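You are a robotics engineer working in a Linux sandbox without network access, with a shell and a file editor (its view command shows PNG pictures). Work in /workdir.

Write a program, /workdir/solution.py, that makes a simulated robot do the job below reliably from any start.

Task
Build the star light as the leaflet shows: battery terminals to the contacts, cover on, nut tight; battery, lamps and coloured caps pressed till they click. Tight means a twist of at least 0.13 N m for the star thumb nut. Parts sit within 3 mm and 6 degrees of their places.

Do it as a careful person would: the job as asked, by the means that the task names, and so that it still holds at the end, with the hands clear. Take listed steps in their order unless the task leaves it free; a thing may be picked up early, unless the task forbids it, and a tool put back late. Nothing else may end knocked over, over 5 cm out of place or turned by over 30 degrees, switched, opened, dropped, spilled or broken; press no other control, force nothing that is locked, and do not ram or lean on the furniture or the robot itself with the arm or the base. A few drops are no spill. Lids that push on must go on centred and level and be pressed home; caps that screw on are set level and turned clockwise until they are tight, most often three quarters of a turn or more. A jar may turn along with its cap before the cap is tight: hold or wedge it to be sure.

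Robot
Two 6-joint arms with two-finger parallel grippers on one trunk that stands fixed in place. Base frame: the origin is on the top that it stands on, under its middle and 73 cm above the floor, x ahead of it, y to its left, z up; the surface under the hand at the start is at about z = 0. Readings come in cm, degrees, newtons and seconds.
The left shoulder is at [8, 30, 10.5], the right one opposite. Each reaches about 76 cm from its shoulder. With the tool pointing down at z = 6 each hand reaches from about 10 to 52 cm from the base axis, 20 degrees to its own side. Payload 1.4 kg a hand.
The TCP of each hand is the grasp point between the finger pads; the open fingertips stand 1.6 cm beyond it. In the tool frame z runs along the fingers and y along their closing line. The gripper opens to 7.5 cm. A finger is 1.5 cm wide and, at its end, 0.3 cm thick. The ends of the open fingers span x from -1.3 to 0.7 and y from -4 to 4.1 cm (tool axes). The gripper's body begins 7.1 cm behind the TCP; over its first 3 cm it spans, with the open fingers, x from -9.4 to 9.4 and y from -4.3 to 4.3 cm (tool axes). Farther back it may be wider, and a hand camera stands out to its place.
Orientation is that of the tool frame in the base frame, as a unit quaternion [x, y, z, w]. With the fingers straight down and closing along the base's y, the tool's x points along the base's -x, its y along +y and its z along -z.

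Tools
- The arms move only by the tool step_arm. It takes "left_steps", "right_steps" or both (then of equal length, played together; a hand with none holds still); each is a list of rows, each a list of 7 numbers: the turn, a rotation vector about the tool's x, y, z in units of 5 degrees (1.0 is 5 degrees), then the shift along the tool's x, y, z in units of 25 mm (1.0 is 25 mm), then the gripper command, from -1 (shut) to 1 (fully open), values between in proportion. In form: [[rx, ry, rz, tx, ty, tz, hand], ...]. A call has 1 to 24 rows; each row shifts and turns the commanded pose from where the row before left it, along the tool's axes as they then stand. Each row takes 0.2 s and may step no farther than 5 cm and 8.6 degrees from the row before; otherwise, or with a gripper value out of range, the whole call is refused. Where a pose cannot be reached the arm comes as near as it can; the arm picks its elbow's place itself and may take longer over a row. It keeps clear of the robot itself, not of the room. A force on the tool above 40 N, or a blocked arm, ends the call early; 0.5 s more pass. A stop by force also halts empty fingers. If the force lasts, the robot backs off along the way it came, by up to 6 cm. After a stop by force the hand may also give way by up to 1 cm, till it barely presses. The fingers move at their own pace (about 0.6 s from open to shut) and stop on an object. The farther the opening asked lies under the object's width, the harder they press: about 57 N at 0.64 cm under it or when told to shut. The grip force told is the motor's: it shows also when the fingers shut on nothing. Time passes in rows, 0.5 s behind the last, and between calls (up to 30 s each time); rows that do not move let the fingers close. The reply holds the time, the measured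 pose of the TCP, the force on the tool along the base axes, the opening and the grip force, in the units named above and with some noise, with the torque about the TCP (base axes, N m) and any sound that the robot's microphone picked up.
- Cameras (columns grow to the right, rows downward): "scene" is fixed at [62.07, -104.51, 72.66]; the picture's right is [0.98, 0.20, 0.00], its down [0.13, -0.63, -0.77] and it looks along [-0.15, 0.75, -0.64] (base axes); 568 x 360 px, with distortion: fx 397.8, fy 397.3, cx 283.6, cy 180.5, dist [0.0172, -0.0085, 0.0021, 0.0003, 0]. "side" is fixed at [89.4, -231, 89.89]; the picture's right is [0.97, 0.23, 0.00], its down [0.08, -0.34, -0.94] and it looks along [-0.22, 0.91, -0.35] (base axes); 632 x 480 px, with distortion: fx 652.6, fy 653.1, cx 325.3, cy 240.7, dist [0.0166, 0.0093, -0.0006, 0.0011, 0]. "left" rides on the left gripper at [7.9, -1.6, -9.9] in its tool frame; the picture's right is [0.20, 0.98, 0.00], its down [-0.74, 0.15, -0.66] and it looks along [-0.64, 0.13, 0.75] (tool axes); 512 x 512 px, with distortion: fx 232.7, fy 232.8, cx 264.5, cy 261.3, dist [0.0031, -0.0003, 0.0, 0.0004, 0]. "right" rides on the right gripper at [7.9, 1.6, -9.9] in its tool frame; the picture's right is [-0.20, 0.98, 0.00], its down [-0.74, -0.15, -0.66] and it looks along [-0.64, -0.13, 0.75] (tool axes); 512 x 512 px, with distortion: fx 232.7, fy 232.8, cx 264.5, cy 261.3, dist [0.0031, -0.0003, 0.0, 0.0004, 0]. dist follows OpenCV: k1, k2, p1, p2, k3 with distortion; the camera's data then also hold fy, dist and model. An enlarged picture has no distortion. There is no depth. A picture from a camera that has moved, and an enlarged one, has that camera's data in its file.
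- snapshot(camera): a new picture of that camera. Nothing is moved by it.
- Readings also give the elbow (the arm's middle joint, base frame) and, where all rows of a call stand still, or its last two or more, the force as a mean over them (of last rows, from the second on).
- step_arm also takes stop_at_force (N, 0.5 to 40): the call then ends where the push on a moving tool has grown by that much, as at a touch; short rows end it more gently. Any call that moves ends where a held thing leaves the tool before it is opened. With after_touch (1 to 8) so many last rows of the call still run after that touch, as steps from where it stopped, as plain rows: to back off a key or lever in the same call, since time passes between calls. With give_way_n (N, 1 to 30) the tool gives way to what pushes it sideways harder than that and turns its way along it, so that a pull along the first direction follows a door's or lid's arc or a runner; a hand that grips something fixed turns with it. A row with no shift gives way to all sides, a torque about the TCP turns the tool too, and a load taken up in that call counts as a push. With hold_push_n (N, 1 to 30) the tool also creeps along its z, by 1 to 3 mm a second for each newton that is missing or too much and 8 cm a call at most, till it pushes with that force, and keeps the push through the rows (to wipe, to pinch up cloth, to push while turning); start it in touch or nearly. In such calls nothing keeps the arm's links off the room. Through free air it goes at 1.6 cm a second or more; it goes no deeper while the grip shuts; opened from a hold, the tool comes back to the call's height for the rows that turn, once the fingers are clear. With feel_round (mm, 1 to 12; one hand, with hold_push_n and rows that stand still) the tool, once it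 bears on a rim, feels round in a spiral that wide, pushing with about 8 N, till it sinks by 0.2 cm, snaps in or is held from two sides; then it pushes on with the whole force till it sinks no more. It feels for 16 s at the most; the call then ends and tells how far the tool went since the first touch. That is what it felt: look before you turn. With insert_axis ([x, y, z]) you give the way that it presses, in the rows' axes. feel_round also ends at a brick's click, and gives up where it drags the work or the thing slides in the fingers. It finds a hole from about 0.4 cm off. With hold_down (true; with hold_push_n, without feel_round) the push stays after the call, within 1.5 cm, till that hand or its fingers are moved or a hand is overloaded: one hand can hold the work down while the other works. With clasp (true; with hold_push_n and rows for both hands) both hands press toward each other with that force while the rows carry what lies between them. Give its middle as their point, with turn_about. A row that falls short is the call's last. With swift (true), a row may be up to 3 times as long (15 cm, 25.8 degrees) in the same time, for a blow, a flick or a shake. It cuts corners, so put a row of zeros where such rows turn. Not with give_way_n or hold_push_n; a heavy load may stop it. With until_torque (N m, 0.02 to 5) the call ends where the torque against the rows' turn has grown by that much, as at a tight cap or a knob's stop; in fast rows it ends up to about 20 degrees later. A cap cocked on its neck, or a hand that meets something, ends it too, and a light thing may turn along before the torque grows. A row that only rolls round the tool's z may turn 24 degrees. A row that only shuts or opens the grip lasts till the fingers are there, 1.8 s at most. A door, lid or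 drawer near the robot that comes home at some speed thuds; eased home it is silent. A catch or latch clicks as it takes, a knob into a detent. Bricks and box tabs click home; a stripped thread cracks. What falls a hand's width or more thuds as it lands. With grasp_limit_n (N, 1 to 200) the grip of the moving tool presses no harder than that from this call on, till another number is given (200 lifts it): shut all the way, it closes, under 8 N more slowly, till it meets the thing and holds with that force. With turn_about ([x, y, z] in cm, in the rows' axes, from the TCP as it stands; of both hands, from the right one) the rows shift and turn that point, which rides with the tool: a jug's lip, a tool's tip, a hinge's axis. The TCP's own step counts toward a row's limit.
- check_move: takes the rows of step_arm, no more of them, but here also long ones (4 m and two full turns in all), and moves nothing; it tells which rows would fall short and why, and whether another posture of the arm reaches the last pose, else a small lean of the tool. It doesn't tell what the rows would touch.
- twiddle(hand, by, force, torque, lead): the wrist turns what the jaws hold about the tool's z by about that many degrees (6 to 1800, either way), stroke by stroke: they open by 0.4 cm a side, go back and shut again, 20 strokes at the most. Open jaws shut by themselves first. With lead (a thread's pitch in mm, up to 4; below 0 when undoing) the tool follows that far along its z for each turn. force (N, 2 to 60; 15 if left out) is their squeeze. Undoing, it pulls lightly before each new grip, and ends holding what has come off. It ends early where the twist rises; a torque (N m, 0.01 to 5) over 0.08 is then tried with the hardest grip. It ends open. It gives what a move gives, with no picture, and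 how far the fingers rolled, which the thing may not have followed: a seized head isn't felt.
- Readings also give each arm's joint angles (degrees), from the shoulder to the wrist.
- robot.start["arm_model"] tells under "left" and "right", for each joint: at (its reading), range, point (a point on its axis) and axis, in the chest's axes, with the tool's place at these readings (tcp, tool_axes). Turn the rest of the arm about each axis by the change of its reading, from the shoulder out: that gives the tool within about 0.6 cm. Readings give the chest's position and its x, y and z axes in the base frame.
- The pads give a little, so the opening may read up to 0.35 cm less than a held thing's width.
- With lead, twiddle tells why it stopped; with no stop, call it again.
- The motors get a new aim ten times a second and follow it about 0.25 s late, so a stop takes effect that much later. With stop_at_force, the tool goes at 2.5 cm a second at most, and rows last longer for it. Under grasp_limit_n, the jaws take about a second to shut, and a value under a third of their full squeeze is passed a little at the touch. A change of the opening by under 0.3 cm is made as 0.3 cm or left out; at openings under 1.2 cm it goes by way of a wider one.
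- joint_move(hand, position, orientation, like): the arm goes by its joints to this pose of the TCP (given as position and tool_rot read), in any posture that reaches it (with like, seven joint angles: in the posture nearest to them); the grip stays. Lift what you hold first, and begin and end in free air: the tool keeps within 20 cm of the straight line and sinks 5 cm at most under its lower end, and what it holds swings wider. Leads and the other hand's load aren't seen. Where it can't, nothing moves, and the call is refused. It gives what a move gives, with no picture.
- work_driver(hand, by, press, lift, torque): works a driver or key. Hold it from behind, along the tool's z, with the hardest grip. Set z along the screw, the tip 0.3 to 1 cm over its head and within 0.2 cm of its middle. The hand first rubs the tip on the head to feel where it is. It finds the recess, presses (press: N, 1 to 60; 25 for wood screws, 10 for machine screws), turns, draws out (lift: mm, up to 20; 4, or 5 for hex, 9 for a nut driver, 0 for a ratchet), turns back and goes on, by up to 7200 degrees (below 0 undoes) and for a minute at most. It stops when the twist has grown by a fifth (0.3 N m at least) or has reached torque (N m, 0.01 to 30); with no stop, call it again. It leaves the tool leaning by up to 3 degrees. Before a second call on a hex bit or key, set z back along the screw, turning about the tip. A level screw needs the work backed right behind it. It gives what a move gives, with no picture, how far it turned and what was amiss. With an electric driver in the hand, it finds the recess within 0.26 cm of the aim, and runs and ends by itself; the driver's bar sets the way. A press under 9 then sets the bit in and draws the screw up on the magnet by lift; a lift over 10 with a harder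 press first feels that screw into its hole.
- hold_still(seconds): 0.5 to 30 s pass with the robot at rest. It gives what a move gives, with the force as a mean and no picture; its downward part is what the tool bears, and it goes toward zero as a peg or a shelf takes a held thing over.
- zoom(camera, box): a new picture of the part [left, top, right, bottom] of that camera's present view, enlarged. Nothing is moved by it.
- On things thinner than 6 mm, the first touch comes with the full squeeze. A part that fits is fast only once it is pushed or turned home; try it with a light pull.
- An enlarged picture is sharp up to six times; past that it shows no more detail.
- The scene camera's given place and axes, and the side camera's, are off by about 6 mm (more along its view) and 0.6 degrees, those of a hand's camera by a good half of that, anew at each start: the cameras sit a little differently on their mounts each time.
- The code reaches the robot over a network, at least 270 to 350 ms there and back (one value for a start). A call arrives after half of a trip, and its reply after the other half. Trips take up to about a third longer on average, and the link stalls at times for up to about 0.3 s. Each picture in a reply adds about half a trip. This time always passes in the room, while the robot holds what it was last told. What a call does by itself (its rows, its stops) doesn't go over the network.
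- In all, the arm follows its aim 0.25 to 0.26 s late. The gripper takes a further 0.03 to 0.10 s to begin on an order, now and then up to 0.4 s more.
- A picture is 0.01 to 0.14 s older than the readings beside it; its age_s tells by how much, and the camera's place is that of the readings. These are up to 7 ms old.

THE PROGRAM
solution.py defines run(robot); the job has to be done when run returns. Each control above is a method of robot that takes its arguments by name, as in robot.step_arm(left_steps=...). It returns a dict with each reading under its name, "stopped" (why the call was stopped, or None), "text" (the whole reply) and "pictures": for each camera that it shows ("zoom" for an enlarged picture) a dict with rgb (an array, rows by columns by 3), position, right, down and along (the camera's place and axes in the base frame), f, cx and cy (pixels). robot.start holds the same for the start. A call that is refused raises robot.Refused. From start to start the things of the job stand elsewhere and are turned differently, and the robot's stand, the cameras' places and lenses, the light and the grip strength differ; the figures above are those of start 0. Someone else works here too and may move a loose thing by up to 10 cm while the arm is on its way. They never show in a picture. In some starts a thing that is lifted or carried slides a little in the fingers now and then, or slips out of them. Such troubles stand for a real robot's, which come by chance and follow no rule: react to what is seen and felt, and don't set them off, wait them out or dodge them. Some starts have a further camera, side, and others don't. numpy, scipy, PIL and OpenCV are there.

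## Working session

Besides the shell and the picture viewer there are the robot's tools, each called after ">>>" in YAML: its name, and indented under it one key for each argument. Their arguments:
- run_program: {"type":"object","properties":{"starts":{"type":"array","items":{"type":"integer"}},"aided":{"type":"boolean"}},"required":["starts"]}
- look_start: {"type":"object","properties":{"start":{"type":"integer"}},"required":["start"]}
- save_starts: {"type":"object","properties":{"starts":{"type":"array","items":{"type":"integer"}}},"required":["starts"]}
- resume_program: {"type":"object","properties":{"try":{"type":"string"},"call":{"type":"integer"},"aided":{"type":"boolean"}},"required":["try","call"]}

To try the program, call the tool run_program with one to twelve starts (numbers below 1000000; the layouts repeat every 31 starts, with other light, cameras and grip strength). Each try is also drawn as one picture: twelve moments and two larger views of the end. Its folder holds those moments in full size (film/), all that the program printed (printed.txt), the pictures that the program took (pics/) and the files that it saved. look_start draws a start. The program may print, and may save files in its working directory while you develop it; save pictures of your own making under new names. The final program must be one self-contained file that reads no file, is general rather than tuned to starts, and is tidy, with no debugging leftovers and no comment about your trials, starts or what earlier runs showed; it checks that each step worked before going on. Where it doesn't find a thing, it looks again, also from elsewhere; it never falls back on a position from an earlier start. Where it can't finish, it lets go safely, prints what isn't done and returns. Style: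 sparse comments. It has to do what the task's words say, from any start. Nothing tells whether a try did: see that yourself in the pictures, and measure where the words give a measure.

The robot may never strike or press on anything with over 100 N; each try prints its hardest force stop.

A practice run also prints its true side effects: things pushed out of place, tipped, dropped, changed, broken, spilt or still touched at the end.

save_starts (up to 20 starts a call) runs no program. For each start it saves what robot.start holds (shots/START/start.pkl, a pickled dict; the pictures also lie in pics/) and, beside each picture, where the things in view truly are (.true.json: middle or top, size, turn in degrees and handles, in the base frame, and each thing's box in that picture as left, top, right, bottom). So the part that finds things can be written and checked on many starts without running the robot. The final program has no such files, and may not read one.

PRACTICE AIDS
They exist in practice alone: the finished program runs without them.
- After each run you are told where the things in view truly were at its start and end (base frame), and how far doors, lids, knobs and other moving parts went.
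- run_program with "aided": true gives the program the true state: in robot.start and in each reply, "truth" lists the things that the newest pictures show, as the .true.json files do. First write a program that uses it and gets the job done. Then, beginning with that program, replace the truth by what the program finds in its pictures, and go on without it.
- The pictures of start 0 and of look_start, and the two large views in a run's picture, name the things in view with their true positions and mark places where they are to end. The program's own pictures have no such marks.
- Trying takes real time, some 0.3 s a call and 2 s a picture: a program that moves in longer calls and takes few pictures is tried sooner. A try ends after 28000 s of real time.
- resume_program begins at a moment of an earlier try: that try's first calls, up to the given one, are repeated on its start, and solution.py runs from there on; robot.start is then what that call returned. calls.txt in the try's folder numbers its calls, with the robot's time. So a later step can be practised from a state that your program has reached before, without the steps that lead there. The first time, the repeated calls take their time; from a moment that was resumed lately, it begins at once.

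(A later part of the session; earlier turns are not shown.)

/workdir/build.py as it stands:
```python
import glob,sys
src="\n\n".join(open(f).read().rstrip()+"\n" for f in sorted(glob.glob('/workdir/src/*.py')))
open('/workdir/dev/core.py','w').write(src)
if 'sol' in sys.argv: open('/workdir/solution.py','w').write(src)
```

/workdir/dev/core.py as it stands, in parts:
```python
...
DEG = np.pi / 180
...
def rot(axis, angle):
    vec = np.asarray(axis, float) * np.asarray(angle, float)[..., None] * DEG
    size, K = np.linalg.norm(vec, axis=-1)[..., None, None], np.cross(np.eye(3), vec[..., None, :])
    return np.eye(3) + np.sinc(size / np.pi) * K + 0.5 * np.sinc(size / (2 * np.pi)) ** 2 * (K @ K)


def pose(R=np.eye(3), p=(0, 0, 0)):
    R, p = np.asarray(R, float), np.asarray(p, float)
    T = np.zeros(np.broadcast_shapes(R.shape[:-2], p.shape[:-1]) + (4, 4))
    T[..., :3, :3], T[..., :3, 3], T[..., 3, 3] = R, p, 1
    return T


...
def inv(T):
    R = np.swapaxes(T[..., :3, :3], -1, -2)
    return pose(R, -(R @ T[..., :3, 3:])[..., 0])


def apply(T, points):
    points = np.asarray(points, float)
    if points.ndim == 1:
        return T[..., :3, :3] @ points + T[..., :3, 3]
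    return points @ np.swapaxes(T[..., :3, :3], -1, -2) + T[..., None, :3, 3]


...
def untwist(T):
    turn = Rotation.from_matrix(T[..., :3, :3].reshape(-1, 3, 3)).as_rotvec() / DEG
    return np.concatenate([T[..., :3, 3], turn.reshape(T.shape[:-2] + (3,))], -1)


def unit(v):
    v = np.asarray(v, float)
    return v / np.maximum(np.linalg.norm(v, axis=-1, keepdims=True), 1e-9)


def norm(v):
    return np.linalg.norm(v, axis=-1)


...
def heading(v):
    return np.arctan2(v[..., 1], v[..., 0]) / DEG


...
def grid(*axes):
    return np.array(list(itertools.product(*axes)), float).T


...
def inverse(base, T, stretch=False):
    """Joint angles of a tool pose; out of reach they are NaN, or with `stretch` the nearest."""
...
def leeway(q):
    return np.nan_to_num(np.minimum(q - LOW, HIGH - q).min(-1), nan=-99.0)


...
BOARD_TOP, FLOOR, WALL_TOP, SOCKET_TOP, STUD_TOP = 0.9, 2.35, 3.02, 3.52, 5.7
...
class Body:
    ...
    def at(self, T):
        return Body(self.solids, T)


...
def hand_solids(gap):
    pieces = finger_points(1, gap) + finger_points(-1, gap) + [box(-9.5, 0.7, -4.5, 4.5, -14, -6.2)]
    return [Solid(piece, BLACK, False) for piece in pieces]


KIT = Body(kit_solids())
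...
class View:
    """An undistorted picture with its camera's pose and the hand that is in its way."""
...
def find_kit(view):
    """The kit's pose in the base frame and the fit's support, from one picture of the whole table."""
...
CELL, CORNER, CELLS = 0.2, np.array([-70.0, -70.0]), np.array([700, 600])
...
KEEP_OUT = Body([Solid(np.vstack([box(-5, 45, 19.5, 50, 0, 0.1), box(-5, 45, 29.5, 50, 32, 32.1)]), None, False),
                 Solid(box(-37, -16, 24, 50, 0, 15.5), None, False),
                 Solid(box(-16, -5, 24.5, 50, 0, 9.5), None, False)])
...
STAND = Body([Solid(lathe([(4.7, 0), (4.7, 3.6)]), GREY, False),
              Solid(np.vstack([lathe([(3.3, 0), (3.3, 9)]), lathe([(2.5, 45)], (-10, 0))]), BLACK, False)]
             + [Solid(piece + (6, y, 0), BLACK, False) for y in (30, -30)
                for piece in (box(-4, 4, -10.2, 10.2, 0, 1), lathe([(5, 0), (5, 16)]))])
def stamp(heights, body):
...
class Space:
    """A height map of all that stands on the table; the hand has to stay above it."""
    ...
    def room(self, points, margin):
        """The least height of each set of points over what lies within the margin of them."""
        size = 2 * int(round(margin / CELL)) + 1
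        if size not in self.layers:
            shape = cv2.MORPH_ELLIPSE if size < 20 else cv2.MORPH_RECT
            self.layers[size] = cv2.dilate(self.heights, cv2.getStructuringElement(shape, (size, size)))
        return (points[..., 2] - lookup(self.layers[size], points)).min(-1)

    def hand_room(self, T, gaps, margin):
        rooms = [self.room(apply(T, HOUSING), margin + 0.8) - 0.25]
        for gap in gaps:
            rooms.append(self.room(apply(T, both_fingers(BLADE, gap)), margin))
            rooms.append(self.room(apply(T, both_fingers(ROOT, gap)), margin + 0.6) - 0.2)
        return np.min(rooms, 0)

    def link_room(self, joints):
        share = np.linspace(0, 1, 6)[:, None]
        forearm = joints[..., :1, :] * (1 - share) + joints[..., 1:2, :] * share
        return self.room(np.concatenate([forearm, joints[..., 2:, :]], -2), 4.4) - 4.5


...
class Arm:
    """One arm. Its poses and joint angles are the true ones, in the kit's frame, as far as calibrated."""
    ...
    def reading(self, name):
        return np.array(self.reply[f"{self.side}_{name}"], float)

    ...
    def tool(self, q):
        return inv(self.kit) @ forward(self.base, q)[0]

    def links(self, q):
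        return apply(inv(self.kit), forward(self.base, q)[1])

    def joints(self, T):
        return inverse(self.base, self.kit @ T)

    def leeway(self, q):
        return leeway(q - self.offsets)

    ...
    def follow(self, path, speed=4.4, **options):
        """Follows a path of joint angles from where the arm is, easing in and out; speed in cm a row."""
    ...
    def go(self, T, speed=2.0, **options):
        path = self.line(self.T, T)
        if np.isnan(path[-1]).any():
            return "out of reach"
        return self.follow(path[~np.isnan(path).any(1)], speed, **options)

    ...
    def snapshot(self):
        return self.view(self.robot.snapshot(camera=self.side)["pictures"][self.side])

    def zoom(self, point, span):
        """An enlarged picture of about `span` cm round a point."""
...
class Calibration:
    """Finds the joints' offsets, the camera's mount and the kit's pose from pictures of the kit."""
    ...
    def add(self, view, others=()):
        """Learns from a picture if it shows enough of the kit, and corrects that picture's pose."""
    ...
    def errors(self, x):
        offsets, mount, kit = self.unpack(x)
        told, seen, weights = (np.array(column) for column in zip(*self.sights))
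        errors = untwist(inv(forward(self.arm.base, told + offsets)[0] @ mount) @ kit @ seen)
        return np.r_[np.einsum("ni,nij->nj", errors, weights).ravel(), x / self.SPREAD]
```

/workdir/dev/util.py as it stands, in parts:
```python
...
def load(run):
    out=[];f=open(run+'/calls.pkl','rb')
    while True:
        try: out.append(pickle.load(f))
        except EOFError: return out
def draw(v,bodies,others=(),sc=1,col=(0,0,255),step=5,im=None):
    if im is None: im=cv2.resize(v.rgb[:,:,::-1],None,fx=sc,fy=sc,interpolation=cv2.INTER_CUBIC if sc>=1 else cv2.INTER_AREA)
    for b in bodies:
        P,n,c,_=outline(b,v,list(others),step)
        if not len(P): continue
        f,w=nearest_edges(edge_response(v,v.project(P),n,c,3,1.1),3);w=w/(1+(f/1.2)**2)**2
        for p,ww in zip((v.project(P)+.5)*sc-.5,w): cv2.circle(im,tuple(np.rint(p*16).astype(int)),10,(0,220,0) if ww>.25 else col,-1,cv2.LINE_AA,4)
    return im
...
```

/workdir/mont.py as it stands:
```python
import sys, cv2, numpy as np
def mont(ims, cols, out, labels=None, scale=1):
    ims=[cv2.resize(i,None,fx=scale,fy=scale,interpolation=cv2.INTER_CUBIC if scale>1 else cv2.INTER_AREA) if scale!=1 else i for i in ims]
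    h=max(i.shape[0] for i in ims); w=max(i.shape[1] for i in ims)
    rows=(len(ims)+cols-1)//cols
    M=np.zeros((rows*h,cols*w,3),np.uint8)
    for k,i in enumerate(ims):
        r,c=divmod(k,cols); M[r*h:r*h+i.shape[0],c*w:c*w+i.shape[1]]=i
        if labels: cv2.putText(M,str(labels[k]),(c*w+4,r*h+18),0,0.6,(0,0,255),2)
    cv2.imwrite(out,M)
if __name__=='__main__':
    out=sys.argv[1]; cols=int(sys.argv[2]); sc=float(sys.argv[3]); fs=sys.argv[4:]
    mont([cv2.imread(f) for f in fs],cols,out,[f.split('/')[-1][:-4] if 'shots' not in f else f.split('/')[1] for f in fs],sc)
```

View /workdir/view/b.png

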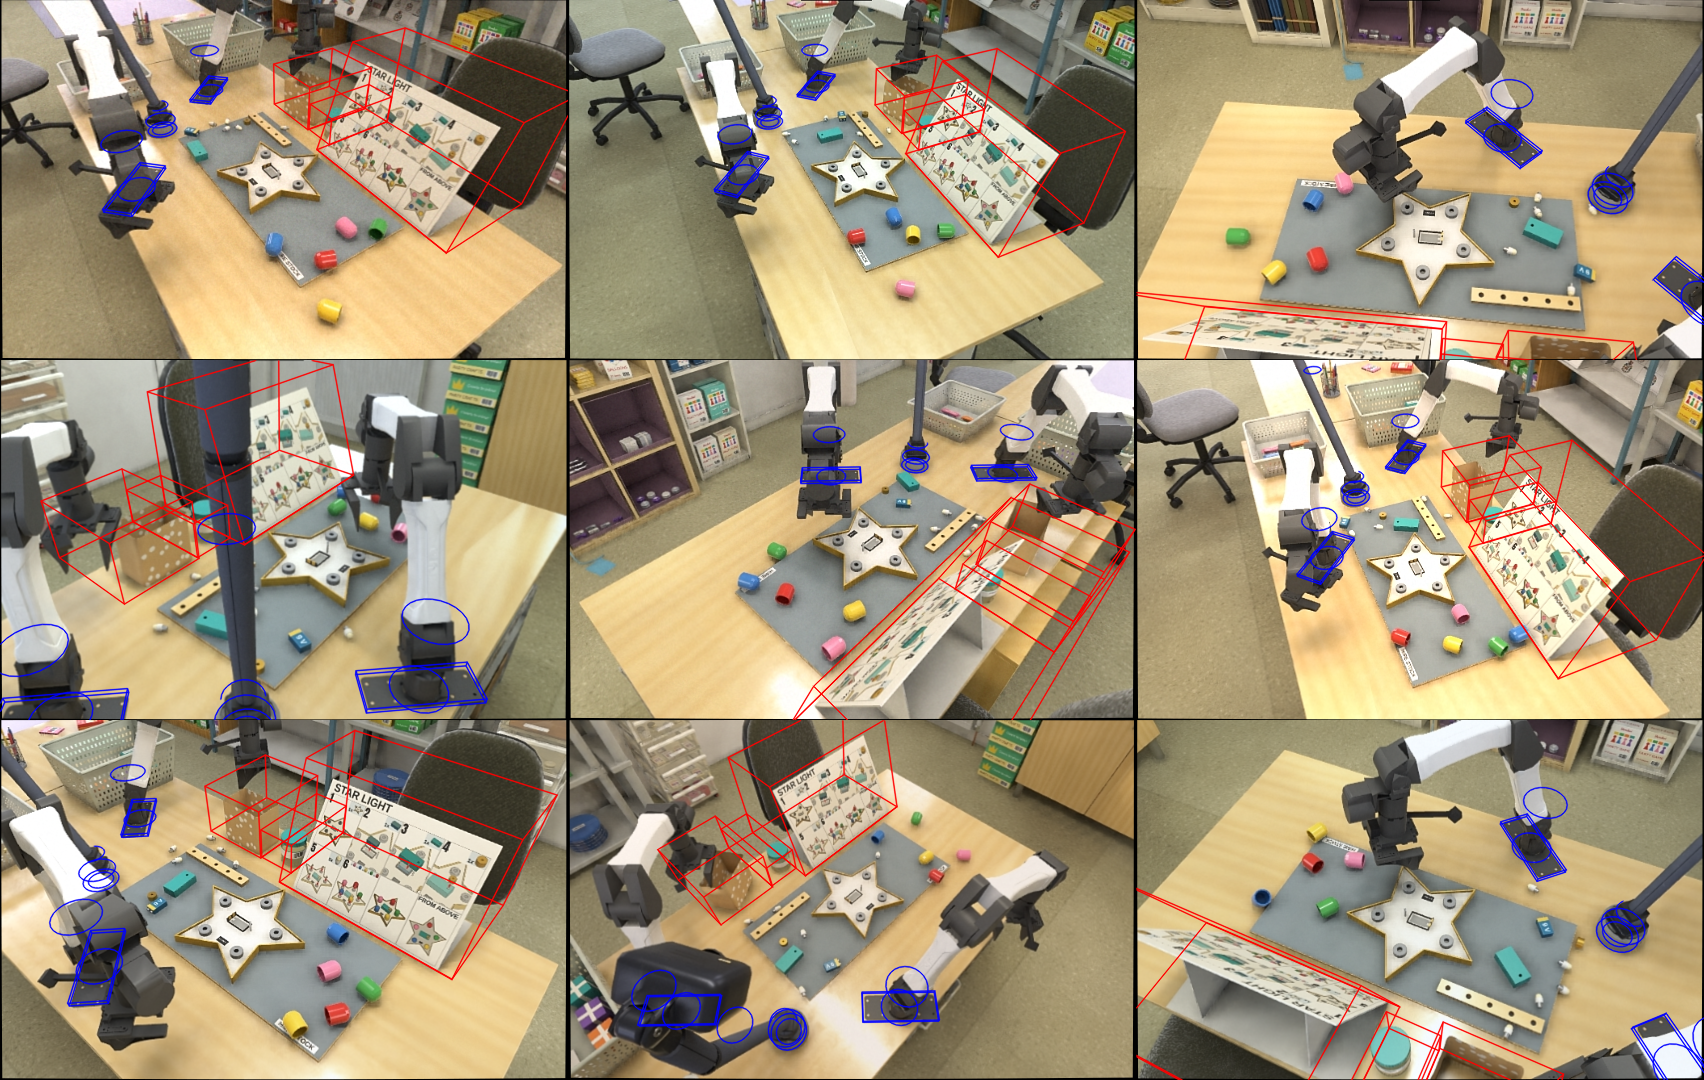

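```bash
cd /workdir && cat > src/g_bench.py <<'E'
# --------------------------------------------------------- moving and looking

class Trouble(Exception):
    """A step did not go as planned."""


def wrist_turns(azimuth, tilts, sides, rolls):
    """Tool orientations as the wrist makes them: tilted outwards, sideways, and rolled."""
    tilt, side, roll = grid(tilts, sides, rolls)
    return rot(Z, azimuth) @ rot(Y, 180 - tilt) @ rot(X, side) @ rot(Z, roll)


def effort(q, other):
    return (np.abs(q - other) * (1.5, 1.5, 1, 1, 1, 0.8)).max(-1)


class Bench:
    """The working arm and what it knows of the table."""

    def __init__(self, robot):
        self.robot, self.arm = robot, Arm(robot, "right")
        self.parts, self.held = [], None
        self.ground = np.zeros(CELLS, np.float32)
        self.calibration = self.perches = None

    def bodies(self, without=None):
        return [part.body for part in self.parts if part.body and part is not without and part is not self.held]

    def space(self, without=None):
        return Space(self.ground, self.bodies(without))

    def azimuth(self, point):
        return heading(point - apply(inv(self.arm.kit), self.arm.base))

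    def clear(self, q, space, margin, gap=None):
        """Which of these postures keep the margin, with the load, from all that stands about."""
        arm, good = self.arm, self.arm.leeway(q) > -2.5
        T = arm.tool(q[good])
        gaps = [max(arm.opening, arm.width) if gap is None else gap]
        free = (space.hand_room(T, gaps, margin) > margin) & (space.link_room(arm.links(q[good])) > 0)
        if self.held:
            free &= space.room(apply(T @ self.held.in_hand, self.held.kind.skin), margin) > margin
        good[good] = free
        return good

    def rise(self, T, height=14.0):
        """Postures from a pose straight up, for as far as the joints allow."""
        q = inverse(self.arm.base, self.arm.kit @ pose(p=np.arange(0, height + 0.1, 0.5)[:, None] * Z) @ T, True)
        slack = self.arm.leeway(q)
        return q[np.logical_and.accumulate(slack >= min(slack[0], 0) - 0.5)]

    def route(self, T):
        """Up, across and down, as low as is safe."""
        space, up, down = self.space(), self.rise(self.arm.T), self.rise(T)

        def across(a, b):
            return np.linspace(a, b, int(effort(a, b) / 1.5) + 2)

        for margin in (1.5, 0.6):
            first = [int(self.clear(path, space, margin).argmax()) for path in (up, down)]
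            for extra in (0, 3, 6, 10, 16, 28):
                a, b = up[:first[0] + extra + 1], down[:first[1] + extra + 1]
                if self.clear(middle := across(a[-1], b[-1]), space, margin).all():
                    return np.vstack([a, middle, b[::-1]])
            for via in self.perches[np.argsort(effort(self.perches, up[-1]) + effort(self.perches, down[-1]))[:40]]:
                if self.clear(middle := np.vstack([across(up[-1], via), across(via, down[-1])]), space, margin).all():
                    return np.vstack([up, middle, down[::-1]])
        raise Trouble("no free way")

    def travel(self, T):
        if stopped := self.arm.follow(self.route(T)):
            raise Trouble(f"stopped on the way: {stopped}")

    def viewpoints(self, target, distances, steep=50):
        """Free postures from which the hand's camera has the target above the fingers."""
        arm = self.arm
        R = wrist_turns(self.azimuth(target), range(0, 61, 15), range(-48, 49, 16), range(-105, 106, 30))
        ray = arm.mount[:3, :3] @ unit((0, -0.35, 1))
        R = R[(R @ ray)[:, 2] < -np.sin(steep * DEG)]
        q = arm.joints(np.vstack([pose(R, target - R @ (arm.mount[:3, 3] + d * ray)) for d in distances]))
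        q = q[arm.leeway(q) > 3]
        return q[self.clear(q, self.space(), 3.0)]

    def in_sight(self, q, points):
        """For each posture and point, the pixels to a cm at which the camera sees it, or 0."""
        local = apply(inv(self.arm.tool(q) @ self.arm.mount), points)
        u, v = (local[..., k] / np.maximum(local[..., 2], 1e-3) for k in (0, 1))
        free = (np.abs(u) < 0.95) & (v > -1) & (v < -0.15) & (local[..., 2] > 5)
        return free * self.robot.start["pictures"][self.arm.side]["f"] / np.maximum(norm(local), 1)

    def park_other_arm(self):
        arm = Arm(self.robot, "left")
        lifted = self.lift_path(arm)
        arm.follow(np.vstack([lifted, np.linspace(lifted[-1], (40, 0, 80, 70, 90, 0), 30)]))

    @staticmethod
    def lift_path(arm):
        """Takes the fingertips straight up, tilting the tool outwards as the wrist needs it."""
        T, t = arm.T, np.linspace(0, 1, 25)
        R = rot(rot(Z, arm.q[0]) @ Y, -30 * t ** 2) @ T[:3, :3]
        path = arm.joints(pose(R, T[:3, 3] + 11 * t[:, None] * Z))
        return np.vstack([arm.q, path[arm.leeway(path) > -2]])

    def first_sight_of_kit(self):
        """The kit's rough pose, from a fixed camera or else from the hand's."""
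        arm, fixed = self.arm, [name for name in ("scene", "side") if name in self.robot.start["pictures"]]
        T, support = find_kit(View(self.robot.start["pictures"]["scene"]))
        if support > 0.45:
            return T
        arm.follow(self.lift_path(arm))
        for q in ((-65, -10, 85, 75, 90, 0), (-20, -10, 70, 80, 50, 100), (15, 0, 65, 80, 50, 100)):
            arm.follow(np.linspace(arm.q, q, 30))
            for name in fixed + [arm.side]:
                T, support = find_kit(View(self.robot.snapshot(camera=name)["pictures"][name]))
                if support > 0.45:
                    return T
        raise Trouble("the star was not found")

    def lay_ground(self):
        self.ground[:] = 0
        for body in (KIT, KEEP_OUT, STAND.at(inv(self.arm.kit))):
            stamp(self.ground, body)

    def calibrate(self):
        arm = self.arm
        self.calibration = Calibration(arm, self.first_sight_of_kit())
        self.lay_ground()
        choices = self.perches = self.viewpoints(FLOOR * Z, (27, 34), steep=48)
        taken = []
        for _ in range(12):
            novelty = np.min([norm(choices - q) for q in taken], 0) if taken else 0
            q = choices[np.argmax(novelty - 0.6 * effort(choices, arm.q))]
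            self.travel(arm.tool(q))
            taken.append(q)
            self.calibration.add(arm.snapshot())
            if len(self.calibration.sights) >= 6:
                return self.lay_ground()
        raise Trouble("the star was not seen well enough")
E
python3 build.py; cat > dev/lib2.py <<'E'
import sys,pickle,time
sys.path[:0]=['/workdir/dev']
import numpy as np
np.set_printoptions(suppress=True,linewidth=200,precision=2)
_log=None
def log(*a):
    global _log
    if _log is None: _log=open('log.txt','w')
    print(*a,file=_log,flush=True)
class Rec:
    """wraps robot, records all replies (pictures lie in pics/)"""
    def __init__(s,robot):
        s.robot=robot;s.start=robot.start;s.Refused=robot.Refused;s.n=0;s.f=open('calls.pkl','wb');s.truth={};s.clock=0;s.save('start',{},robot.start)
    def save(s,name,kw,r):
        d={k:v for k,v in r.items() if k!='pictures'};d['pictures']={k:{a:b for a,b in v.items() if a!='rgb'} for k,v in r['pictures'].items()}
        pickle.dump((s.n,name,kw,d),s.f);s.f.flush();s.n+=1;s.last=r;s.clock=r.get('clock',s.clock)
    def __getattr__(s,name):
        def call(**kw):
            r=getattr(s.robot,name)(**kw);s.save(name,kw,r);return r
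        return call
def dumpview(v,name,**extra):
    pickle.dump(dict(rgb=v.rgb,T=v.T,f=v.f,centre=v.centre,tool=v.hand[0].T if v.hand else None,**extra),open(name+'.view','wb'))
E
cat > solution.py <<'E'
import sys; sys.path.insert(0,'/workdir/dev')
from lib2 import *
from core import *
def run(robot):
    robot=Rec(robot);b=Bench(robot);arm=b.arm
    b.park_other_arm();log('parked',robot.clock)
    b.calibrate();c=b.calibration
    log('cal',robot.clock,len(c.sights),c.x,'kit',untwist(arm.kit),'rms',c.errors(c.x)[:-18].reshape(-1,6).std(0))
    spots=np.c_[grid(np.arange(-48,53,3),np.arange(-30,22,3)).T];spots=np.c_[spots,np.ones(len(spots))]
    Q=np.vstack([b.viewpoints(np.array([x,y,1.]),(26,33)) for x in (-34,-22,0,22,34) for y in (-14,6)])
    seen=b.in_sight(Q,spots)>5.5;need=np.where((np.abs(spots[:,0])<40)&(spots[:,1]>-20),1,.4);log(len(Q),seen.any(0).mean())
    for k in range(6):
        i=np.argmax(seen@need-.3*effort(Q,arm.q));need=need*np.where(seen[i],.15,1)
        b.travel(arm.tool(Q[i]));v=arm.snapshot();truth=robot.last.get('truth');T0=v.T.copy();ok=c.add(v)
        log('view',k,Q[i],ok,untwist(inv(T0)@v.T),need.sum(),robot.clock)
        dumpview(v,f'wide{k}',truth=truth,kit=arm.kit,gap=arm.width)
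        if k<4:
          for j,t in enumerate(truth or []):
            p=apply(inv(arm.kit),t['centre'])
            if 'size' in t and 'jar' not in t['name'] and b.in_sight(Q[i:i+1],p[None])[0,0]>5.5:
                z=arm.zoom(p,max(t['size'])+6);dumpview(z,f'zoom{k}_{j}',truth=t,kit=arm.kit,gap=arm.width)
    log('cal',robot.clock,len(c.sights),c.x,'kit',untwist(arm.kit),'rms',c.errors(c.x)[:-18].reshape(-1,6).std(0))
    for k in range(4):
        T=pose(rot(Z,b.azimuth(np.zeros(3))+k*50-80)@rot(Y,180),(k*3,0,9));b.travel(T);e=[untwist(inv(arm.T)@T)]
        for _ in range(3): arm.go(T);e.append(untwist(inv(arm.T)@T))
        log(np.array(e),arm.reading('ft_force'))
E
```

```text
(no output)
```

>>> run_program:
  starts: [3,20,12,17,8,19]
  aided: true

```text
start 3: the program ran to its end; ended at 92 s after 59 calls; force stops 0; side effects: none; picture: runs/008_start3/film.png
truly, at the start (base frame, cm): star battery cover middle [21.3, 1.6, 2.1], turned -69.0 degrees; block battery middle [24.5, 10.4, 1.8], turned 139.0 degrees; star thumb nut middle [21.2, -13.9, 1.6], turned -93.0 degrees; push-in lamp middle [12.5, -0.8, 1.7], turned -85.0 degrees; red lamp cap middle [63.5, -45.1, 2.8], turned -173.0 degrees; push-in lamp middle [33.5, -2.5, 1.7], turned 18.0 degrees; green lamp cap middle [49.0, -42.7, 2.8], turned 99.0 degrees; push-in lamp middle [33.2, 18.4, 0.8], turned -96.0 degrees; yellow lamp cap middle [66.0, -38.3, 2.8], turned 27.0 degrees; push-in lamp middle [27.0, -8.6, 1.7], turned -111.0 degrees; blue lamp cap middle [56.3, -34.2, 2.8], turned 118.0 degrees; push-in lamp middle [19.5, -5.5, 1.7], turned -97.0 degrees; pink lamp cap middle [71.1, -34.0, 2.8], turned 29.0 degrees; kraft party bag middle [45.4, 23.2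, 5.9]; star light case middle [43.6, -17.2, 3.3], turned -45.0 degrees; star light kit board middle [43.3, -17.5, 1.1], turned -45.0 degrees
truly, at the end (base frame, cm): star battery cover middle [21.3, 1.6, 2.1], turned -69.0 degrees; block battery middle [24.5, 10.4, 1.8], turned 139.0 degrees; star thumb nut middle [21.2, -13.9, 1.6], turned -93.0 degrees; push-in lamp middle [12.5, -0.8, 1.7], turned -85.0 degrees; red lamp cap middle [63.5, -45.1, 2.8], turned -173.0 degrees; push-in lamp middle [33.5, -2.5, 1.7], turned 18.0 degrees; green lamp cap middle [49.0, -42.7, 2.8], turned 99.0 degrees; push-in lamp middle [33.2, 18.4, 0.8], turned -96.0 degrees; yellow lamp cap middle [66.0, -38.3, 2.8], turned 27.0 degrees; push-in lamp middle [27.0, -8.6, 1.7], turned -111.0 degrees; blue lamp cap middle [56.3, -34.2, 2.8], turned 118.0 degrees; push-in lamp middle [19.5, -5.5, 1.7], turned -97.0 degrees; pink lamp cap middle [71.1, -34.0, 2.8], turned 29.0 degrees; star light case middle [43.6, -17.2, 3.3], turned -45.0 degrees; star light kit board middle [43.3, -17.5, 1.1], turned -45.0 degrees; favour box middle [10.5, 58.1, 3.3], turned 50.0 degrees

start 20: the program ran to its end; ended at 84 s after 56 calls; force stops 0; side effects: none; picture: runs/008_start20/film.png
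truly, at the start (base frame, cm): star battery cover middle [21.1, -2.7, 2.1], turned -69.0 degrees; block battery middle [21.3, 9.9, 1.5], turned -57.0 degrees; star thumb nut middle [19.9, -12.8, 1.6], turned -132.0 degrees; push-in lamp middle [14.4, -10.2, 1.7], turned -61.0 degrees; red lamp cap middle [64.4, -28.8, 2.8], turned 166.0 degrees; push-in lamp middle [26.6, 10.4, 1.7], turned -55.0 degrees; green lamp cap middle [75.0, -45.9, 1.9], turned 48.0 degrees; push-in lamp middle [29.9, -4.4, 1.7], turned 28.0 degrees; yellow lamp cap middle [72.9, -32.6, 2.8], turned -81.0 degrees; push-in lamp middle [6.4, 0.1, 0.8], turned 156.0 degrees; blue lamp cap middle [56.5, -43.3, 2.8], turned -61.0 degrees; push-in lamp middle [17.6, -7.4, 1.7], turned -22.0 degrees; pink lamp cap middle [48.5, -42.3, 2.8], turned 161.0 degrees; kraft party bag middle [43.3, 20.9, 5.9]; star light case middle [43.6, -17.2, 3.3], turned -45.0 degrees; star light kit board middle [43.3, -17.5, 1.1], turned -45.0 degrees
truly, at the end (base frame, cm): star battery cover middle [21.1, -2.7, 2.1], turned -69.0 degrees; block battery middle [21.3, 9.9, 1.5], turned -57.0 degrees; star thumb nut middle [19.9, -12.8, 1.6], turned -132.0 degrees; push-in lamp middle [14.4, -10.2, 1.7], turned -61.0 degrees; red lamp cap middle [64.4, -28.8, 2.8], turned 166.0 degrees; push-in lamp middle [26.6, 10.4, 1.7], turned -55.0 degrees; green lamp cap middle [75.0, -45.9, 1.9], turned 48.0 degrees; push-in lamp middle [29.9, -4.4, 1.7], turned 28.0 degrees; yellow lamp cap middle [72.9, -32.6, 2.8], turned -81.0 degrees; push-in lamp middle [6.4, 0.1, 0.8], turned 156.0 degrees; blue lamp cap middle [56.5, -43.3, 2.8], turned -61.0 degrees; push-in lamp middle [17.6, -7.4, 1.7], turned -22.0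 degrees; pink lamp cap middle [48.5, -42.3, 2.8], turned 161.0 degrees; star light case middle [43.6, -17.2, 3.3], turned -45.0 degrees; star light kit board middle [43.3, -17.5, 1.1], turned -45.0 degrees; leaflet middle [75.7, -10.6, 13.3], turned -45.0 degrees

start 12: the program ran to its end; ended at 94 s after 60 calls; force stops 0; side effects: none; picture: runs/008_start12/film.png
truly, at the start (base frame, cm): star battery cover middle [15.2, 0.8, 2.1], turned 72.0 degrees; block battery middle [22.2, -7.4, 1.8], turned -49.0 degrees; star thumb nut middle [19.7, -13.1, 1.6], turned -80.0 degrees; push-in lamp middle [33.2, 16.7, 0.8], turned 45.0 degrees; red lamp cap middle [48.0, -41.5, 2.8], turned 78.0 degrees; push-in lamp middle [23.1, 7.3, 1.7], turned -137.0 degrees; green lamp cap middle [63.1, -29.6, 2.8], turned 39.0 degrees; push-in lamp middle [29.6, 5.8, 1.7], turned -11.0 degrees; yellow lamp cap middle [67.4, -39.5, 2.8], turned -153.0 degrees; push-in lamp middle [16.7, -7.6, 1.7], turned -111.0 degrees; blue lamp cap middle [56.1, -34.0, 2.8], turned 170.0 degrees; push-in lamp middle [23.6, -2.9, 1.7], turned -22.0 degrees; pink lamp cap middle [71.2, -31.6, 2.8], turned 1.0 degrees; kraft party bag middle [45.4, 22.3, 5.9]; star light case middle [43.6, -17.2, 3.3], turned -45.0 degrees; star light kit board middle [43.3, -17.5, 1.1], turned -45.0 degrees
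truly, at the end (base frame, cm): star battery cover middle [15.2, 0.8, 2.1], turned 72.0 degrees; block battery middle [22.2, -7.4, 1.8], turned -49.0 degrees; star thumb nut middle [19.7, -13.1, 1.6], turned -80.0 degrees; push-in lamp middle [33.2, 16.7, 0.8], turned 45.0 degrees; red lamp cap middle [48.0, -41.5, 2.8], turned 78.0 degrees; push-in lamp middle [23.1, 7.3, 1.7], turned -137.0 degrees; green lamp cap middle [63.1, -29.6, 2.8], turned 39.0 degrees; push-in lamp middle [29.6, 5.8, 1.7], turned -11.0 degrees; yellow lamp cap middle [67.4, -39.5, 2.8], turned -153.0 degrees; push-in lamp middle [16.7, -7.6, 1.7], turned -111.0 degrees; blue lamp cap middle [56.1, -34.0, 2.8], turned 170.0 degrees; push-in lamp middle [23.6, -2.9, 1.7], turned -22.0 degrees; pink lamp cap middle [71.2, -31.6, 2.8], turned 1.0 degrees; star light case middle [43.6, -17.2, 3.3], turned -45.0 degrees; star light kit board middle [43.3, -17.5, 1.1], turned -45.0 degrees; leaflet middle [75.7, -10.6, 13.3], turned -45.0 degrees

start 17: the program ran to its end; ended at 87 s after 54 calls; force stops 0; side effects: none; picture: runs/008_start17/film.png
truly, at the start (base frame, cm): star battery cover middle [23.8, -7.8, 2.1], turned -162.0 degrees; block battery middle [4.2, -14.1, 1.8], turned -78.0 degrees; star thumb nut middle [14.4, -6.3, 1.6], turned -164.0 degrees; push-in lamp middle [23.5, 7.5, 1.7], turned 52.0 degrees; red lamp cap middle [40.6, -49.1, 2.8], turned -91.0 degrees; push-in lamp middle [34.3, 3.0, 0.8], turned -65.0 degrees; green lamp cap middle [64.7, -41.7, 2.8], turned -113.0 degrees; push-in lamp middle [8.1, -5.6, 1.7], turned -104.0 degrees; yellow lamp cap middle [53.9, -45.9, 2.8], turned -89.0 degrees; push-in lamp middle [15.5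, -11.9, 1.7], turned -74.0 degrees; blue lamp cap middle [68.6, -36.4, 2.8], turned -40.0 degrees; push-in lamp middle [8.9, -17.9, 1.7], turned 60.0 degrees; pink lamp cap middle [52.3, -35.6, 2.8], turned -135.0 degrees; kraft party bag middle [39.2, 12.4, 5.9]; favour jar lid middle [50.6, 1.1, 8.1], turned 135.0 degrees; favour jar middle [50.6, 1.1, 4.3], turned 135.0 degrees
truly, at the end (base frame, cm): star battery cover middle [23.8, -7.8, 2.1], turned -162.0 degrees; block battery middle [4.2, -14.1, 1.8], turned -78.0 degrees; star thumb nut middle [14.4, -6.3, 1.6], turned -164.0 degrees; push-in lamp middle [23.5, 7.5, 1.7], turned 52.0 degrees; red lamp cap middle [40.6, -49.1, 2.8], turned -91.0 degrees; push-in lamp middle [34.3, 3.0, 0.8], turned -65.0 degrees; green lamp cap middle [64.7, -41.7, 2.8], turned -113.0 degrees; push-in lamp middle [8.1, -5.6, 1.7], turned -104.0 degrees; yellow lamp cap middle [53.9, -45.9, 2.8], turned -89.0 degrees; push-in lamp middle [15.5, -11.9, 1.7], turned -74.0 degrees; blue lamp cap middle [68.6, -36.4, 2.8], turned -40.0 degrees; push-in lamp middle [8.9, -17.9, 1.7], turned 60.0 degrees; pink lamp cap middle [52.3, -35.6, 2.8], turned -135.0 degrees; star light case middle [36.5, -24.3, 3.3], turned -45.0 degrees; star light kit board middle [36.3, -24.5, 1.1], turned -45.0 degrees; leaflet middle [69.4, -17.9, 13.3], turned -46.0 degrees

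start 8: the program ran to its end; ended at 81 s after 60 calls; force stops 0; side effects: none; picture: runs/008_start8/film.png
truly, at the start (base frame, cm): star battery cover middle [23.1, 4.9, 2.1], turned 63.0 degrees; block battery middle [17.9, -10.3, 1.8], turned -155.0 degrees; star thumb nut middle [12.4, -2.2, 1.6], turned -77.0 degrees; push-in lamp middle [19.9, -20.2, 0.8], turned 98.0 degrees; red lamp cap middle [69.7, -39.3, 2.8], turned -131.0 degrees; push-in lamp middle [24.8, 16.5, 0.8], turned -11.0 degrees; green lamp cap middle [64.1, -26.1, 2.8], turned -137.0 degrees; push-in lamp middle [26.1, -2.0, 1.7], turned -101.0 degrees; yellow lamp cap middle [56.2, -33.4, 2.8], turned -51.0 degrees; push-in lamp middle [40.2, 10.4, 0.9], turned -12.0 degrees; blue lamp cap middle [73.4, -30.6, 2.8], turned -8.0 degrees; push-in lamp middle [34.2, -2.2, 1.7], turned -38.0 degrees; pink lamp cap middle [51.1, -40.2, 2.8], turned 56.0 degrees; star light case middle [43.6, -17.2, 3.3], turned -45.0 degrees; star light kit board middle [43.3, -17.5, 1.1], turned -45.0 degrees; kraft party bag middle [46.3, 19.4, 5.9]
truly, at the end (base frame, cm): star battery cover middle [23.1, 4.9, 2.1], turned 63.0 degrees; block battery middle [17.9, -10.3, 1.8], turned -155.0 degrees; star thumb nut middle [12.4, -2.2, 1.6], turned -77.0 degrees; push-in lamp middle [19.9, -20.2, 0.8], turned 98.0 degrees; red lamp cap middle [69.7, -39.3, 2.8], turned -131.0 degrees; push-in lamp middle [24.8, 16.5, 0.8], turned -11.0 degrees; green lamp cap middle [64.1, -26.1, 2.8], turned -137.0 degrees; push-in lamp middle [26.1, -2.0, 1.7], turned -101.0 degrees; yellow lamp cap middle [56.2, -33.4, 2.8], turned -51.0 degrees; push-in lamp middle [40.2, 10.4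, 0.9], turned -12.0 degrees; blue lamp cap middle [73.4, -30.6, 2.8], turned -8.0 degrees; push-in lamp middle [34.2, -2.2, 1.7], turned -38.0 degrees; pink lamp cap middle [51.1, -40.2, 2.8], turned 56.0 degrees; star light case middle [43.6, -17.2, 3.3], turned -45.0 degrees; star light kit board middle [43.3, -17.5, 1.1], turned -45.0 degrees; leaflet middle [75.7, -10.6, 13.3], turned -45.0 degrees

start 19: the program crashed; ended at 59 s after 41 calls; force stops 0; side effects: none; picture: runs/008_start19/film.png
truly, at the start (base frame, cm): star battery cover middle [27.4, -0.3, 2.1], turned 95.0 degrees; block battery middle [15.9, -6.7, 1.8], turned 80.0 degrees; star thumb nut middle [10.2, -0.5, 1.1], turned 45.0 degrees; push-in lamp middle [25.7, 8.5, 1.7], turned -23.0 degrees; red lamp cap middle [60.7, -43.0, 2.8], turned 28.0 degrees; push-in lamp middle [34.6, 11.9, 1.7], turned -49.0 degrees; green lamp cap middle [60.1, -28.7, 2.8], turned -79.0 degrees; push-in lamp middle [12.6, -17.5, 0.8], turned -151.0 degrees; yellow lamp cap middle [56.6, -52.1, 2.8], turned -64.0 degrees; push-in lamp middle [16.4, 3.2, 1.7], turned -142.0 degrees; blue lamp cap middle [74.4, -36.9, 2.3], turned 3.0 degrees; push-in lamp middle [19.5, 7.9, 1.1], turned 127.0 degrees; pink lamp cap middle [50.7, -39.9, 2.8], turned 61.0 degrees; star light case middle [43.6, -17.2, 3.3], turned -45.0 degrees; star light kit board middle [43.3, -17.5, 1.1], turned -45.0 degrees; kraft party bag middle [46.3, 19.4, 5.9]
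truly, at the end (base frame, cm): star battery cover middle [27.4, -0.3, 2.1], turned 95.0 degrees; block battery middle [15.9, -6.7, 1.8], turned 80.0 degrees; star thumb nut middle [10.2, -0.5, 1.1], turned 45.0 degrees; push-in lamp middle [25.7, 8.5, 1.7], turned -23.0 degrees; red lamp cap middle [60.7, -43.0, 2.8], turned 28.0 degrees; push-in lamp middle [34.6, 11.9, 1.7], turned -49.0 degrees; green lamp cap middle [60.1, -28.7, 2.8], turned -79.0 degrees; push-in lamp middle [12.6, -17.5, 0.8], turned -151.0 degrees; yellow lamp cap middle [56.6, -52.1, 2.8], turned -64.0 degrees; push-in lamp middle [16.4, 3.2, 1.7], turned -142.0 degrees; blue lamp cap middle [74.4, -36.9, 2.3], turned 3.0 degrees; push-in lamp middle [19.5, 7.9, 1.1], turned 127.0 degrees; pink lamp cap middle [50.7, -39.9, 2.8], turned 61.0 degrees; star light case middle [43.6, -17.2, 3.3], turned -45.0 degrees; star light kit board middle [43.3, -17.5, 1.1], turned -45.0 degrees; favour box middle [10.5, 58.1, 3.3], turned 50.0 degrees
Traceback (most recent call last):
  File "solution.py", line 24, in run
    T=pose(rot(Z,b.azimuth(np.zeros(3))+k*50-80)@rot(Y,180),(k*3,0,9));b.travel(T);e=[untwist(inv(arm.T)@T)]
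                                                                       ~~~~~~~~^^^
  File "/workdir/dev/core.py", line 796, in travel
    if stopped := self.arm.follow(self.route(T)):
                                  ~~~~~~~~~~^^^
  File "/workdir/dev/core.py", line 793, in route
    raise Trouble("no free way")
core.Trouble: no free way
```

```bash
cd /workdir; cat runs/008_start{3,17}/log.txt; for s in 20 12 8 19; do grep -A1 '^cal' runs/008_start$s/log.txt | tail -2; done; tail -8 runs/008_start19/log.txt; tail -16 runs/008_start8/log.txt; ls -la --time-style=full-iso runs/008_*/calls.txt runs/008_*/pics/000_scene.png
```

```text
parked 3.1
cal 38.6 6 [ 0.23  0.    0.23  1.38  1.89 -0.13  0.33  0.02 -0.73 -0.19 -0.09 -0.19  1.7  -0.65 -0.05 -0.03  0.01  0.05] kit [ 41.91 -18.44   0.27   0.2    0.13 -44.95] rms [0.51 0.28 0.28 0.66 0.55 0.58]
432 0.9983660130718954
view 0 [21.65 14.22 70.99 79.74 89.84 15.26] True [ 0.09 -0.03 -0.04 -0.07 -0.18 -0.  ] 373.0 42.2
view 1 [33.56 11.94 76.76 82.04 69.92 26.22] True [ 0.01 -0.12  0.09 -0.19 -0.32 -0.45] 302.2375 46.1
view 2 [ -8.34  41.34  40.96  67.77  89.3  104.23] True [-0.13 -0.32  0.27 -0.14 -0.46 -0.48] 240.1025 54.0
view 3 [-35.83  20.74  66.34  83.58  70.13  87.24] True [ 0.1  -0.06 -0.02  0.05 -0.06  0.12] 186.065875 57.9
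view 4 [  6.44  -1.15 117.03  83.31  59.9   13.23] True [-0.26 -0.23  0.44 -0.85  0.72 -0.08] 151.130875 63.9
view 5 [  5.11 -22.97 105.29  82.71  90.18 -13.43] True [ 0.02 -0.12  0.02 -0.14  0.23  0.23] 127.56462499999998 67.0
cal 67.0 12 [ 0.22  0.25 -0.51  1.99  1.96 -0.06  0.3   0.05 -0.81 -0.27 -0.09 -0.18  1.74 -0.72  0.28 -0.1   0.01 -0.05] kit [ 41.89 -18.51   0.6    0.13   0.16 -45.05] rms [1.04 0.55 1.15 0.92 0.93 0.9 ]
[[ 0.35  0.05  0.46  0.62  0.74  1.88]
 [ 0.22 -0.18 -0.02 -0.07  0.7  -0.43]
 [ 0.16  0.07 -0.32 -0.43  0.11 -0.78]
 [ 0.02 -0.32  0.12  0.37  0.32 -0.54]] [-0.9 -0.1 -1.9]
[[-0.07 -0.16  0.28  0.36  0.52 -0.79]
 [-0.01 -0.01  0.08  0.1   0.05  0.6 ]
 [ 0.03  0.1  -0.1  -0.19 -0.5   0.5 ]
 [-0.32  0.15 -0.24 -0.23 -0.84  0.5 ]] [6.  1.2 1. ]
[[ 0.33  0.08  0.27 -0.43  1.15 -1.69]
 [ 0.01 -0.12  0.04  0.01 -0.07  0.51]
 [ 0.02  0.06  0.03  0.13 -0.04  0.62]
 [ 0.    0.08 -0.01  0.06 -0.18  0.62]] [-4.5 -0.3 -0.7]
[[-0.13 -0.35 -0.33  0.76 -0.25 -1.65]
 [-0.04 -0.02 -0.12  0.08  0.03  0.36]
 [ 0.16  0.2   0.19 -0.49  0.12  0.76]
 [-0.07 -0.14 -0.07  0.16 -0.05  0.61]] [ 1.3  0.7 -0.1]
parked 3.2
cal 29.1 6 [-0.32 -0.02 -0.33 -0.53 -3.28 -0.78  0.13 -0.5  -0.12 -0.05 -0.06 -0.14 -0.51 -0.66 -0.05 -0.03  0.04  1.18] kit [ 35.93 -24.7    0.18   0.08  -0.   -44.08] rms [0.46 0.72 0.63 0.52 0.84 0.92]
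297 0.9901960784313726
view 0 [ 17.58  -3.79  89.25  79.49  90.43 -13.19] True [ 0.03  0.04 -0.    0.06 -0.18 -0.05] 371.3 34.4
view 1 [ 53.79 -12.14  95.98  81.08  90.01  45.09] True [-0.09 -0.12  0.09 -0.13 -0.4  -0.52] 301.13250000000005 40.3
view 2 [ -5.28  41.94  40.89  82.15  90.25 -13.78] True [0.06 0.15 0.13 0.29 0.06 0.34] 244.73499999999999 47.3
view 3 [-27.68   6.66  79.18  79.17  90.31 -73.56] True [ 0.03 -0.08  0.25 -0.45  0.35  0.15] 196.90337499999998 51.8
view 4 [  -1.41    6.89  103.     40.18   92.49 -100.54] True [ 0.14 -0.19  0.16 -0.44  0.21  0.27] 166.23038125 55.9
view 5 [ 26.94   4.4  101.19  81.84  47.75  46.49] True [-0.13  0.15  0.35 -0.84  0.06 -0.04] 127.87838124999999 61.6
cal 61.6 12 [-0.32  0.05 -0.16 -0.38 -3.34 -0.45  0.12 -0.27 -0.38 -0.23 -0.03 -0.09 -0.74 -0.89  0.18 -0.06  0.22  0.87] kit [ 35.61 -24.7    0.41   0.12   0.18 -44.39] rms [0.87 1.31 1.49 1.18 1.   0.81]
[[-0.62  0.65  0.22 -0.68 -1.42 -0.05]
 [ 0.07  0.05 -0.04 -0.5  -0.15 -0.36]
 [ 0.13 -0.04 -0.07 -0.31  0.54 -0.25]
 [ 0.17 -0.08 -0.11 -0.05  0.51 -0.34]] [4.3 0.8 0.8]
[[ 0.2  -0.15  0.    0.42  1.06 -0.92]
 [ 0.03  0.05 -0.03 -0.12 -0.08  0.67]
 [-0.04  0.06  0.02  0.11 -0.11  0.8 ]
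 [-0.03  0.05  0.02  0.11 -0.12  0.33]] [ 0.9 -0.6 -0.3]
[[ 0.04 -0.06  0.07  0.03  0.07 -1.59]
 [ 0.   -0.08 -0.01  0.07 -0.12  0.4 ]
 [-0.04  0.02 -0.05  0.06 -0.11  0.4 ]
 [-0.03 -0.02 -0.05  0.09 -0.22  0.4 ]] [ 0.8  0.2 -0.8]
[[-0.02 -0.3  -0.06  0.26 -0.13 -1.26]
 [-0.05  0.1   0.09 -0.19  0.15  0.29]
 [-0.02  0.11  0.1  -0.27  0.07  0.46]
 [ 0.05  0.04  0.04 -0.03 -0.02  0.54]] [ 1.3 -0.7  2.4]
cal 54.8 12 [ 0.36  0.17 -0.13  2.6   2.46  0.65 -0.17  0.27  0.09 -0.28 -0.14 -0.04  0.03 -1.89  0.46 -0.26 -0.02 -0.72] kit [ 41.41 -18.75   0.65  -0.19   0.01 -45.27] rms [1.24 1.15 1.17 0.76 0.76 0.61]
[[-0.46  0.7   0.31 -0.52 -0.27  2.51]
cal 65.6 12 [ 0.19  0.2  -1.05 -0.11  2.73 -1.46 -0.31 -0.07 -0.54  0.44  0.06  0.05 -0.38  0.34  0.35 -0.1   0.03 -0.93] kit [ 43.06 -18.99   0.6    0.    -0.12 -45.32] rms [0.71 0.6  0.62 0.61 0.93 0.62]
[[ 0.22  0.49 -0.14 -0.84 -0.    0.54]
cal 54.8 12 [-0.1   0.17 -0.37  1.95 -0.07 -1.23  0.35  0.44 -0.81 -0.03 -0.03 -0.19 -1.18 -0.81  0.52 -0.08  0.15 -0.01] kit [ 41.75 -18.39   0.67  -0.02   0.05 -44.85] rms [0.27 1.48 1.08 0.87 0.84 0.7 ]
[[-0.42  0.44 -0.19 -0.58 -1.27  0.3 ]
cal 50.5 12 [-0.11  0.25 -0.3  -3.69 -0.2   2.05  0.28  0.12  0.26  0.01 -0.29 -0.22  0.36  1.34 -0.1  -0.04  0.12  0.53] kit [ 44.18 -18.28   0.19  -0.11   0.14 -44.85] rms [0.37 0.84 0.7  1.14 0.8  0.97]
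[[ 0.59  1.04 -0.36 -0.82 -0.33 -0.22]
view 3 [ 14.79  31.13  73.67  49.74 112.72 -91.68] True [-0.11 -0.12  0.15 -0.62  0.42  0.2 ] 217.940875 43.0
view 4 [ -1.19  24.04  75.59  70.5  109.57 -88.54] True [-0.14 -0.12  0.1  -0.39  0.2   0.1 ] 171.63925 46.7
view 5 [ 57.17 -29.04 120.44  73.74  90.93 -11.45] True [ 0.05 -0.09  0.21  0.16 -0.15 -0.33] 134.91075 50.5
cal 50.5 12 [-0.11  0.25 -0.3  -3.69 -0.2   2.05  0.28  0.12  0.26  0.01 -0.29 -0.22  0.36  1.34 -0.1  -0.04  0.12  0.53] kit [ 44.18 -18.28   0.19  -0.11   0.14 -44.85] rms [0.37 0.84 0.7  1.14 0.8  0.97]
[[ 0.59  1.04 -0.36 -0.82 -0.33 -0.22]
 [ 0.11 -0.27 -0.04  0.34  0.09 -0.47]
 [-0.05 -0.1  -0.14  0.02  0.01 -0.38]
 [ 0.   -0.02 -0.07  0.12 -0.04 -0.47]] [6.2 1.5 1.2]
[[-0.42  0.44 -0.19 -0.58 -1.27  0.3 ]
 [ 0.05 -0.03 -0.03 -0.1  -0.22 -0.61]
 [ 0.02 -0.13 -0.05 -0.18  0.1  -0.61]
 [ 0.08 -0.01 -0.11 -0.22  0.25 -0.45]] [4.1 1.3 0.4]
[[ 0.34 -0.01  0.27  0.2   1.11 -0.51]
 [-0.08  0.14 -0.02 -0.12 -0.01  0.52]
 [ 0.03  0.07 -0.03 -0.13 -0.01  0.52]
 [ 0.02  0.12 -0.03 -0.14 -0.13  0.41]] [2.6 0.5 0.7]
[[ 0.03 -0.1  -0.06 -0.17  0.34 -1.69]
 [ 0.01  0.07 -0.06 -0.09 -0.12  0.6 ]
 [ 0.02  0.01 -0.03  0.02 -0.08  0.71]
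 [ 0.02 -0.06  0.02  0.23  0.    0.7 ]] [-5.8 -0.9 -2.5]
[[ 0.02 -0.36 -0.18  0.84 -0.08 -1.64]
 [ 0.02 -0.11 -0.04  0.36 -0.05  0.07]
 [-0.   -0.08 -0.06  0.04  0.12  0.55]
 [ 0.18  0.39  0.3  -1.18  0.21  0.56]] [-7.1 -1.1 -3. ]
-rw-r--r-- 1 agent agent   1072 1970-01-01 00:00:00.000000000 +0000 runs/008_start12/calls.txt
-rw-r--r-- 1 agent agent 367842 1970-01-01 00:00:00.000000000 +0000 runs/008_start12/pics/000_scene.png
-rw-r--r-- 1 agent agent    962 1970-01-01 00:00:00.000000000 +0000 runs/008_start17/calls.txt
-rw-r--r-- 1 agent agent 355945 1970-01-01 00:00:00.000000000 +0000 runs/008_start17/pics/000_scene.png
-rw-r--r-- 1 agent agent    719 1970-01-01 00:00:00.000000000 +0000 runs/008_start19/calls.txt
-rw-r--r-- 1 agent agent 310126 1970-01-01 00:00:00.000000000 +0000 runs/008_start19/pics/000_scene.png
-rw-r--r-- 1 agent agent   1000 1970-01-01 00:00:00.000000000 +0000 runs/008_start20/calls.txt
-rw-r--r-- 1 agent agent 312982 1970-01-01 00:00:00.000000000 +0000 runs/008_start20/pics/000_scene.png
-rw-r--r-- 1 agent agent   1053 1970-01-01 00:00:00.000000000 +0000 runs/008_start3/calls.txt
-rw-r--r-- 1 agent agent 363575 1970-01-01 00:00:00.000000000 +0000 runs/008_start3/pics/000_scene.png
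-rw-r--r-- 1 agent agent   1056 1970-01-01 00:00:00.000000000 +0000 runs/008_start8/calls.txt
-rw-r--r-- 1 agent agent 294433 1970-01-01 00:00:00.000000000 +0000 runs/008_start8/pics/000_scene.png
```

```bash
cd /workdir && cat >> dev/util.py <<'E'
def loadview(f):
    d=pickle.load(open(f,'rb'));v=View.__new__(View);v.rgb,v.T,v.f,v.centre=d['rgb'],d['T'],d['f'],d['centre'];v.size=np.array(v.rgb.shape[1::-1])
    v.hand=[Body(hand_solids(d.get('gap',7.5)),d['tool'])] if d['tool'] is not None else [];v.d=d
    return v
E
cd dev; python3 - <<'E'
from util import *
mont([draw(loadview(f'/workdir/runs/008_start{s}/wide{k}.view'),[KIT],step=12) for s in (8,19) for k in range(6)],4,'/workdir/view/a.png',scale=.85)
E
```

```text
(no output)
```

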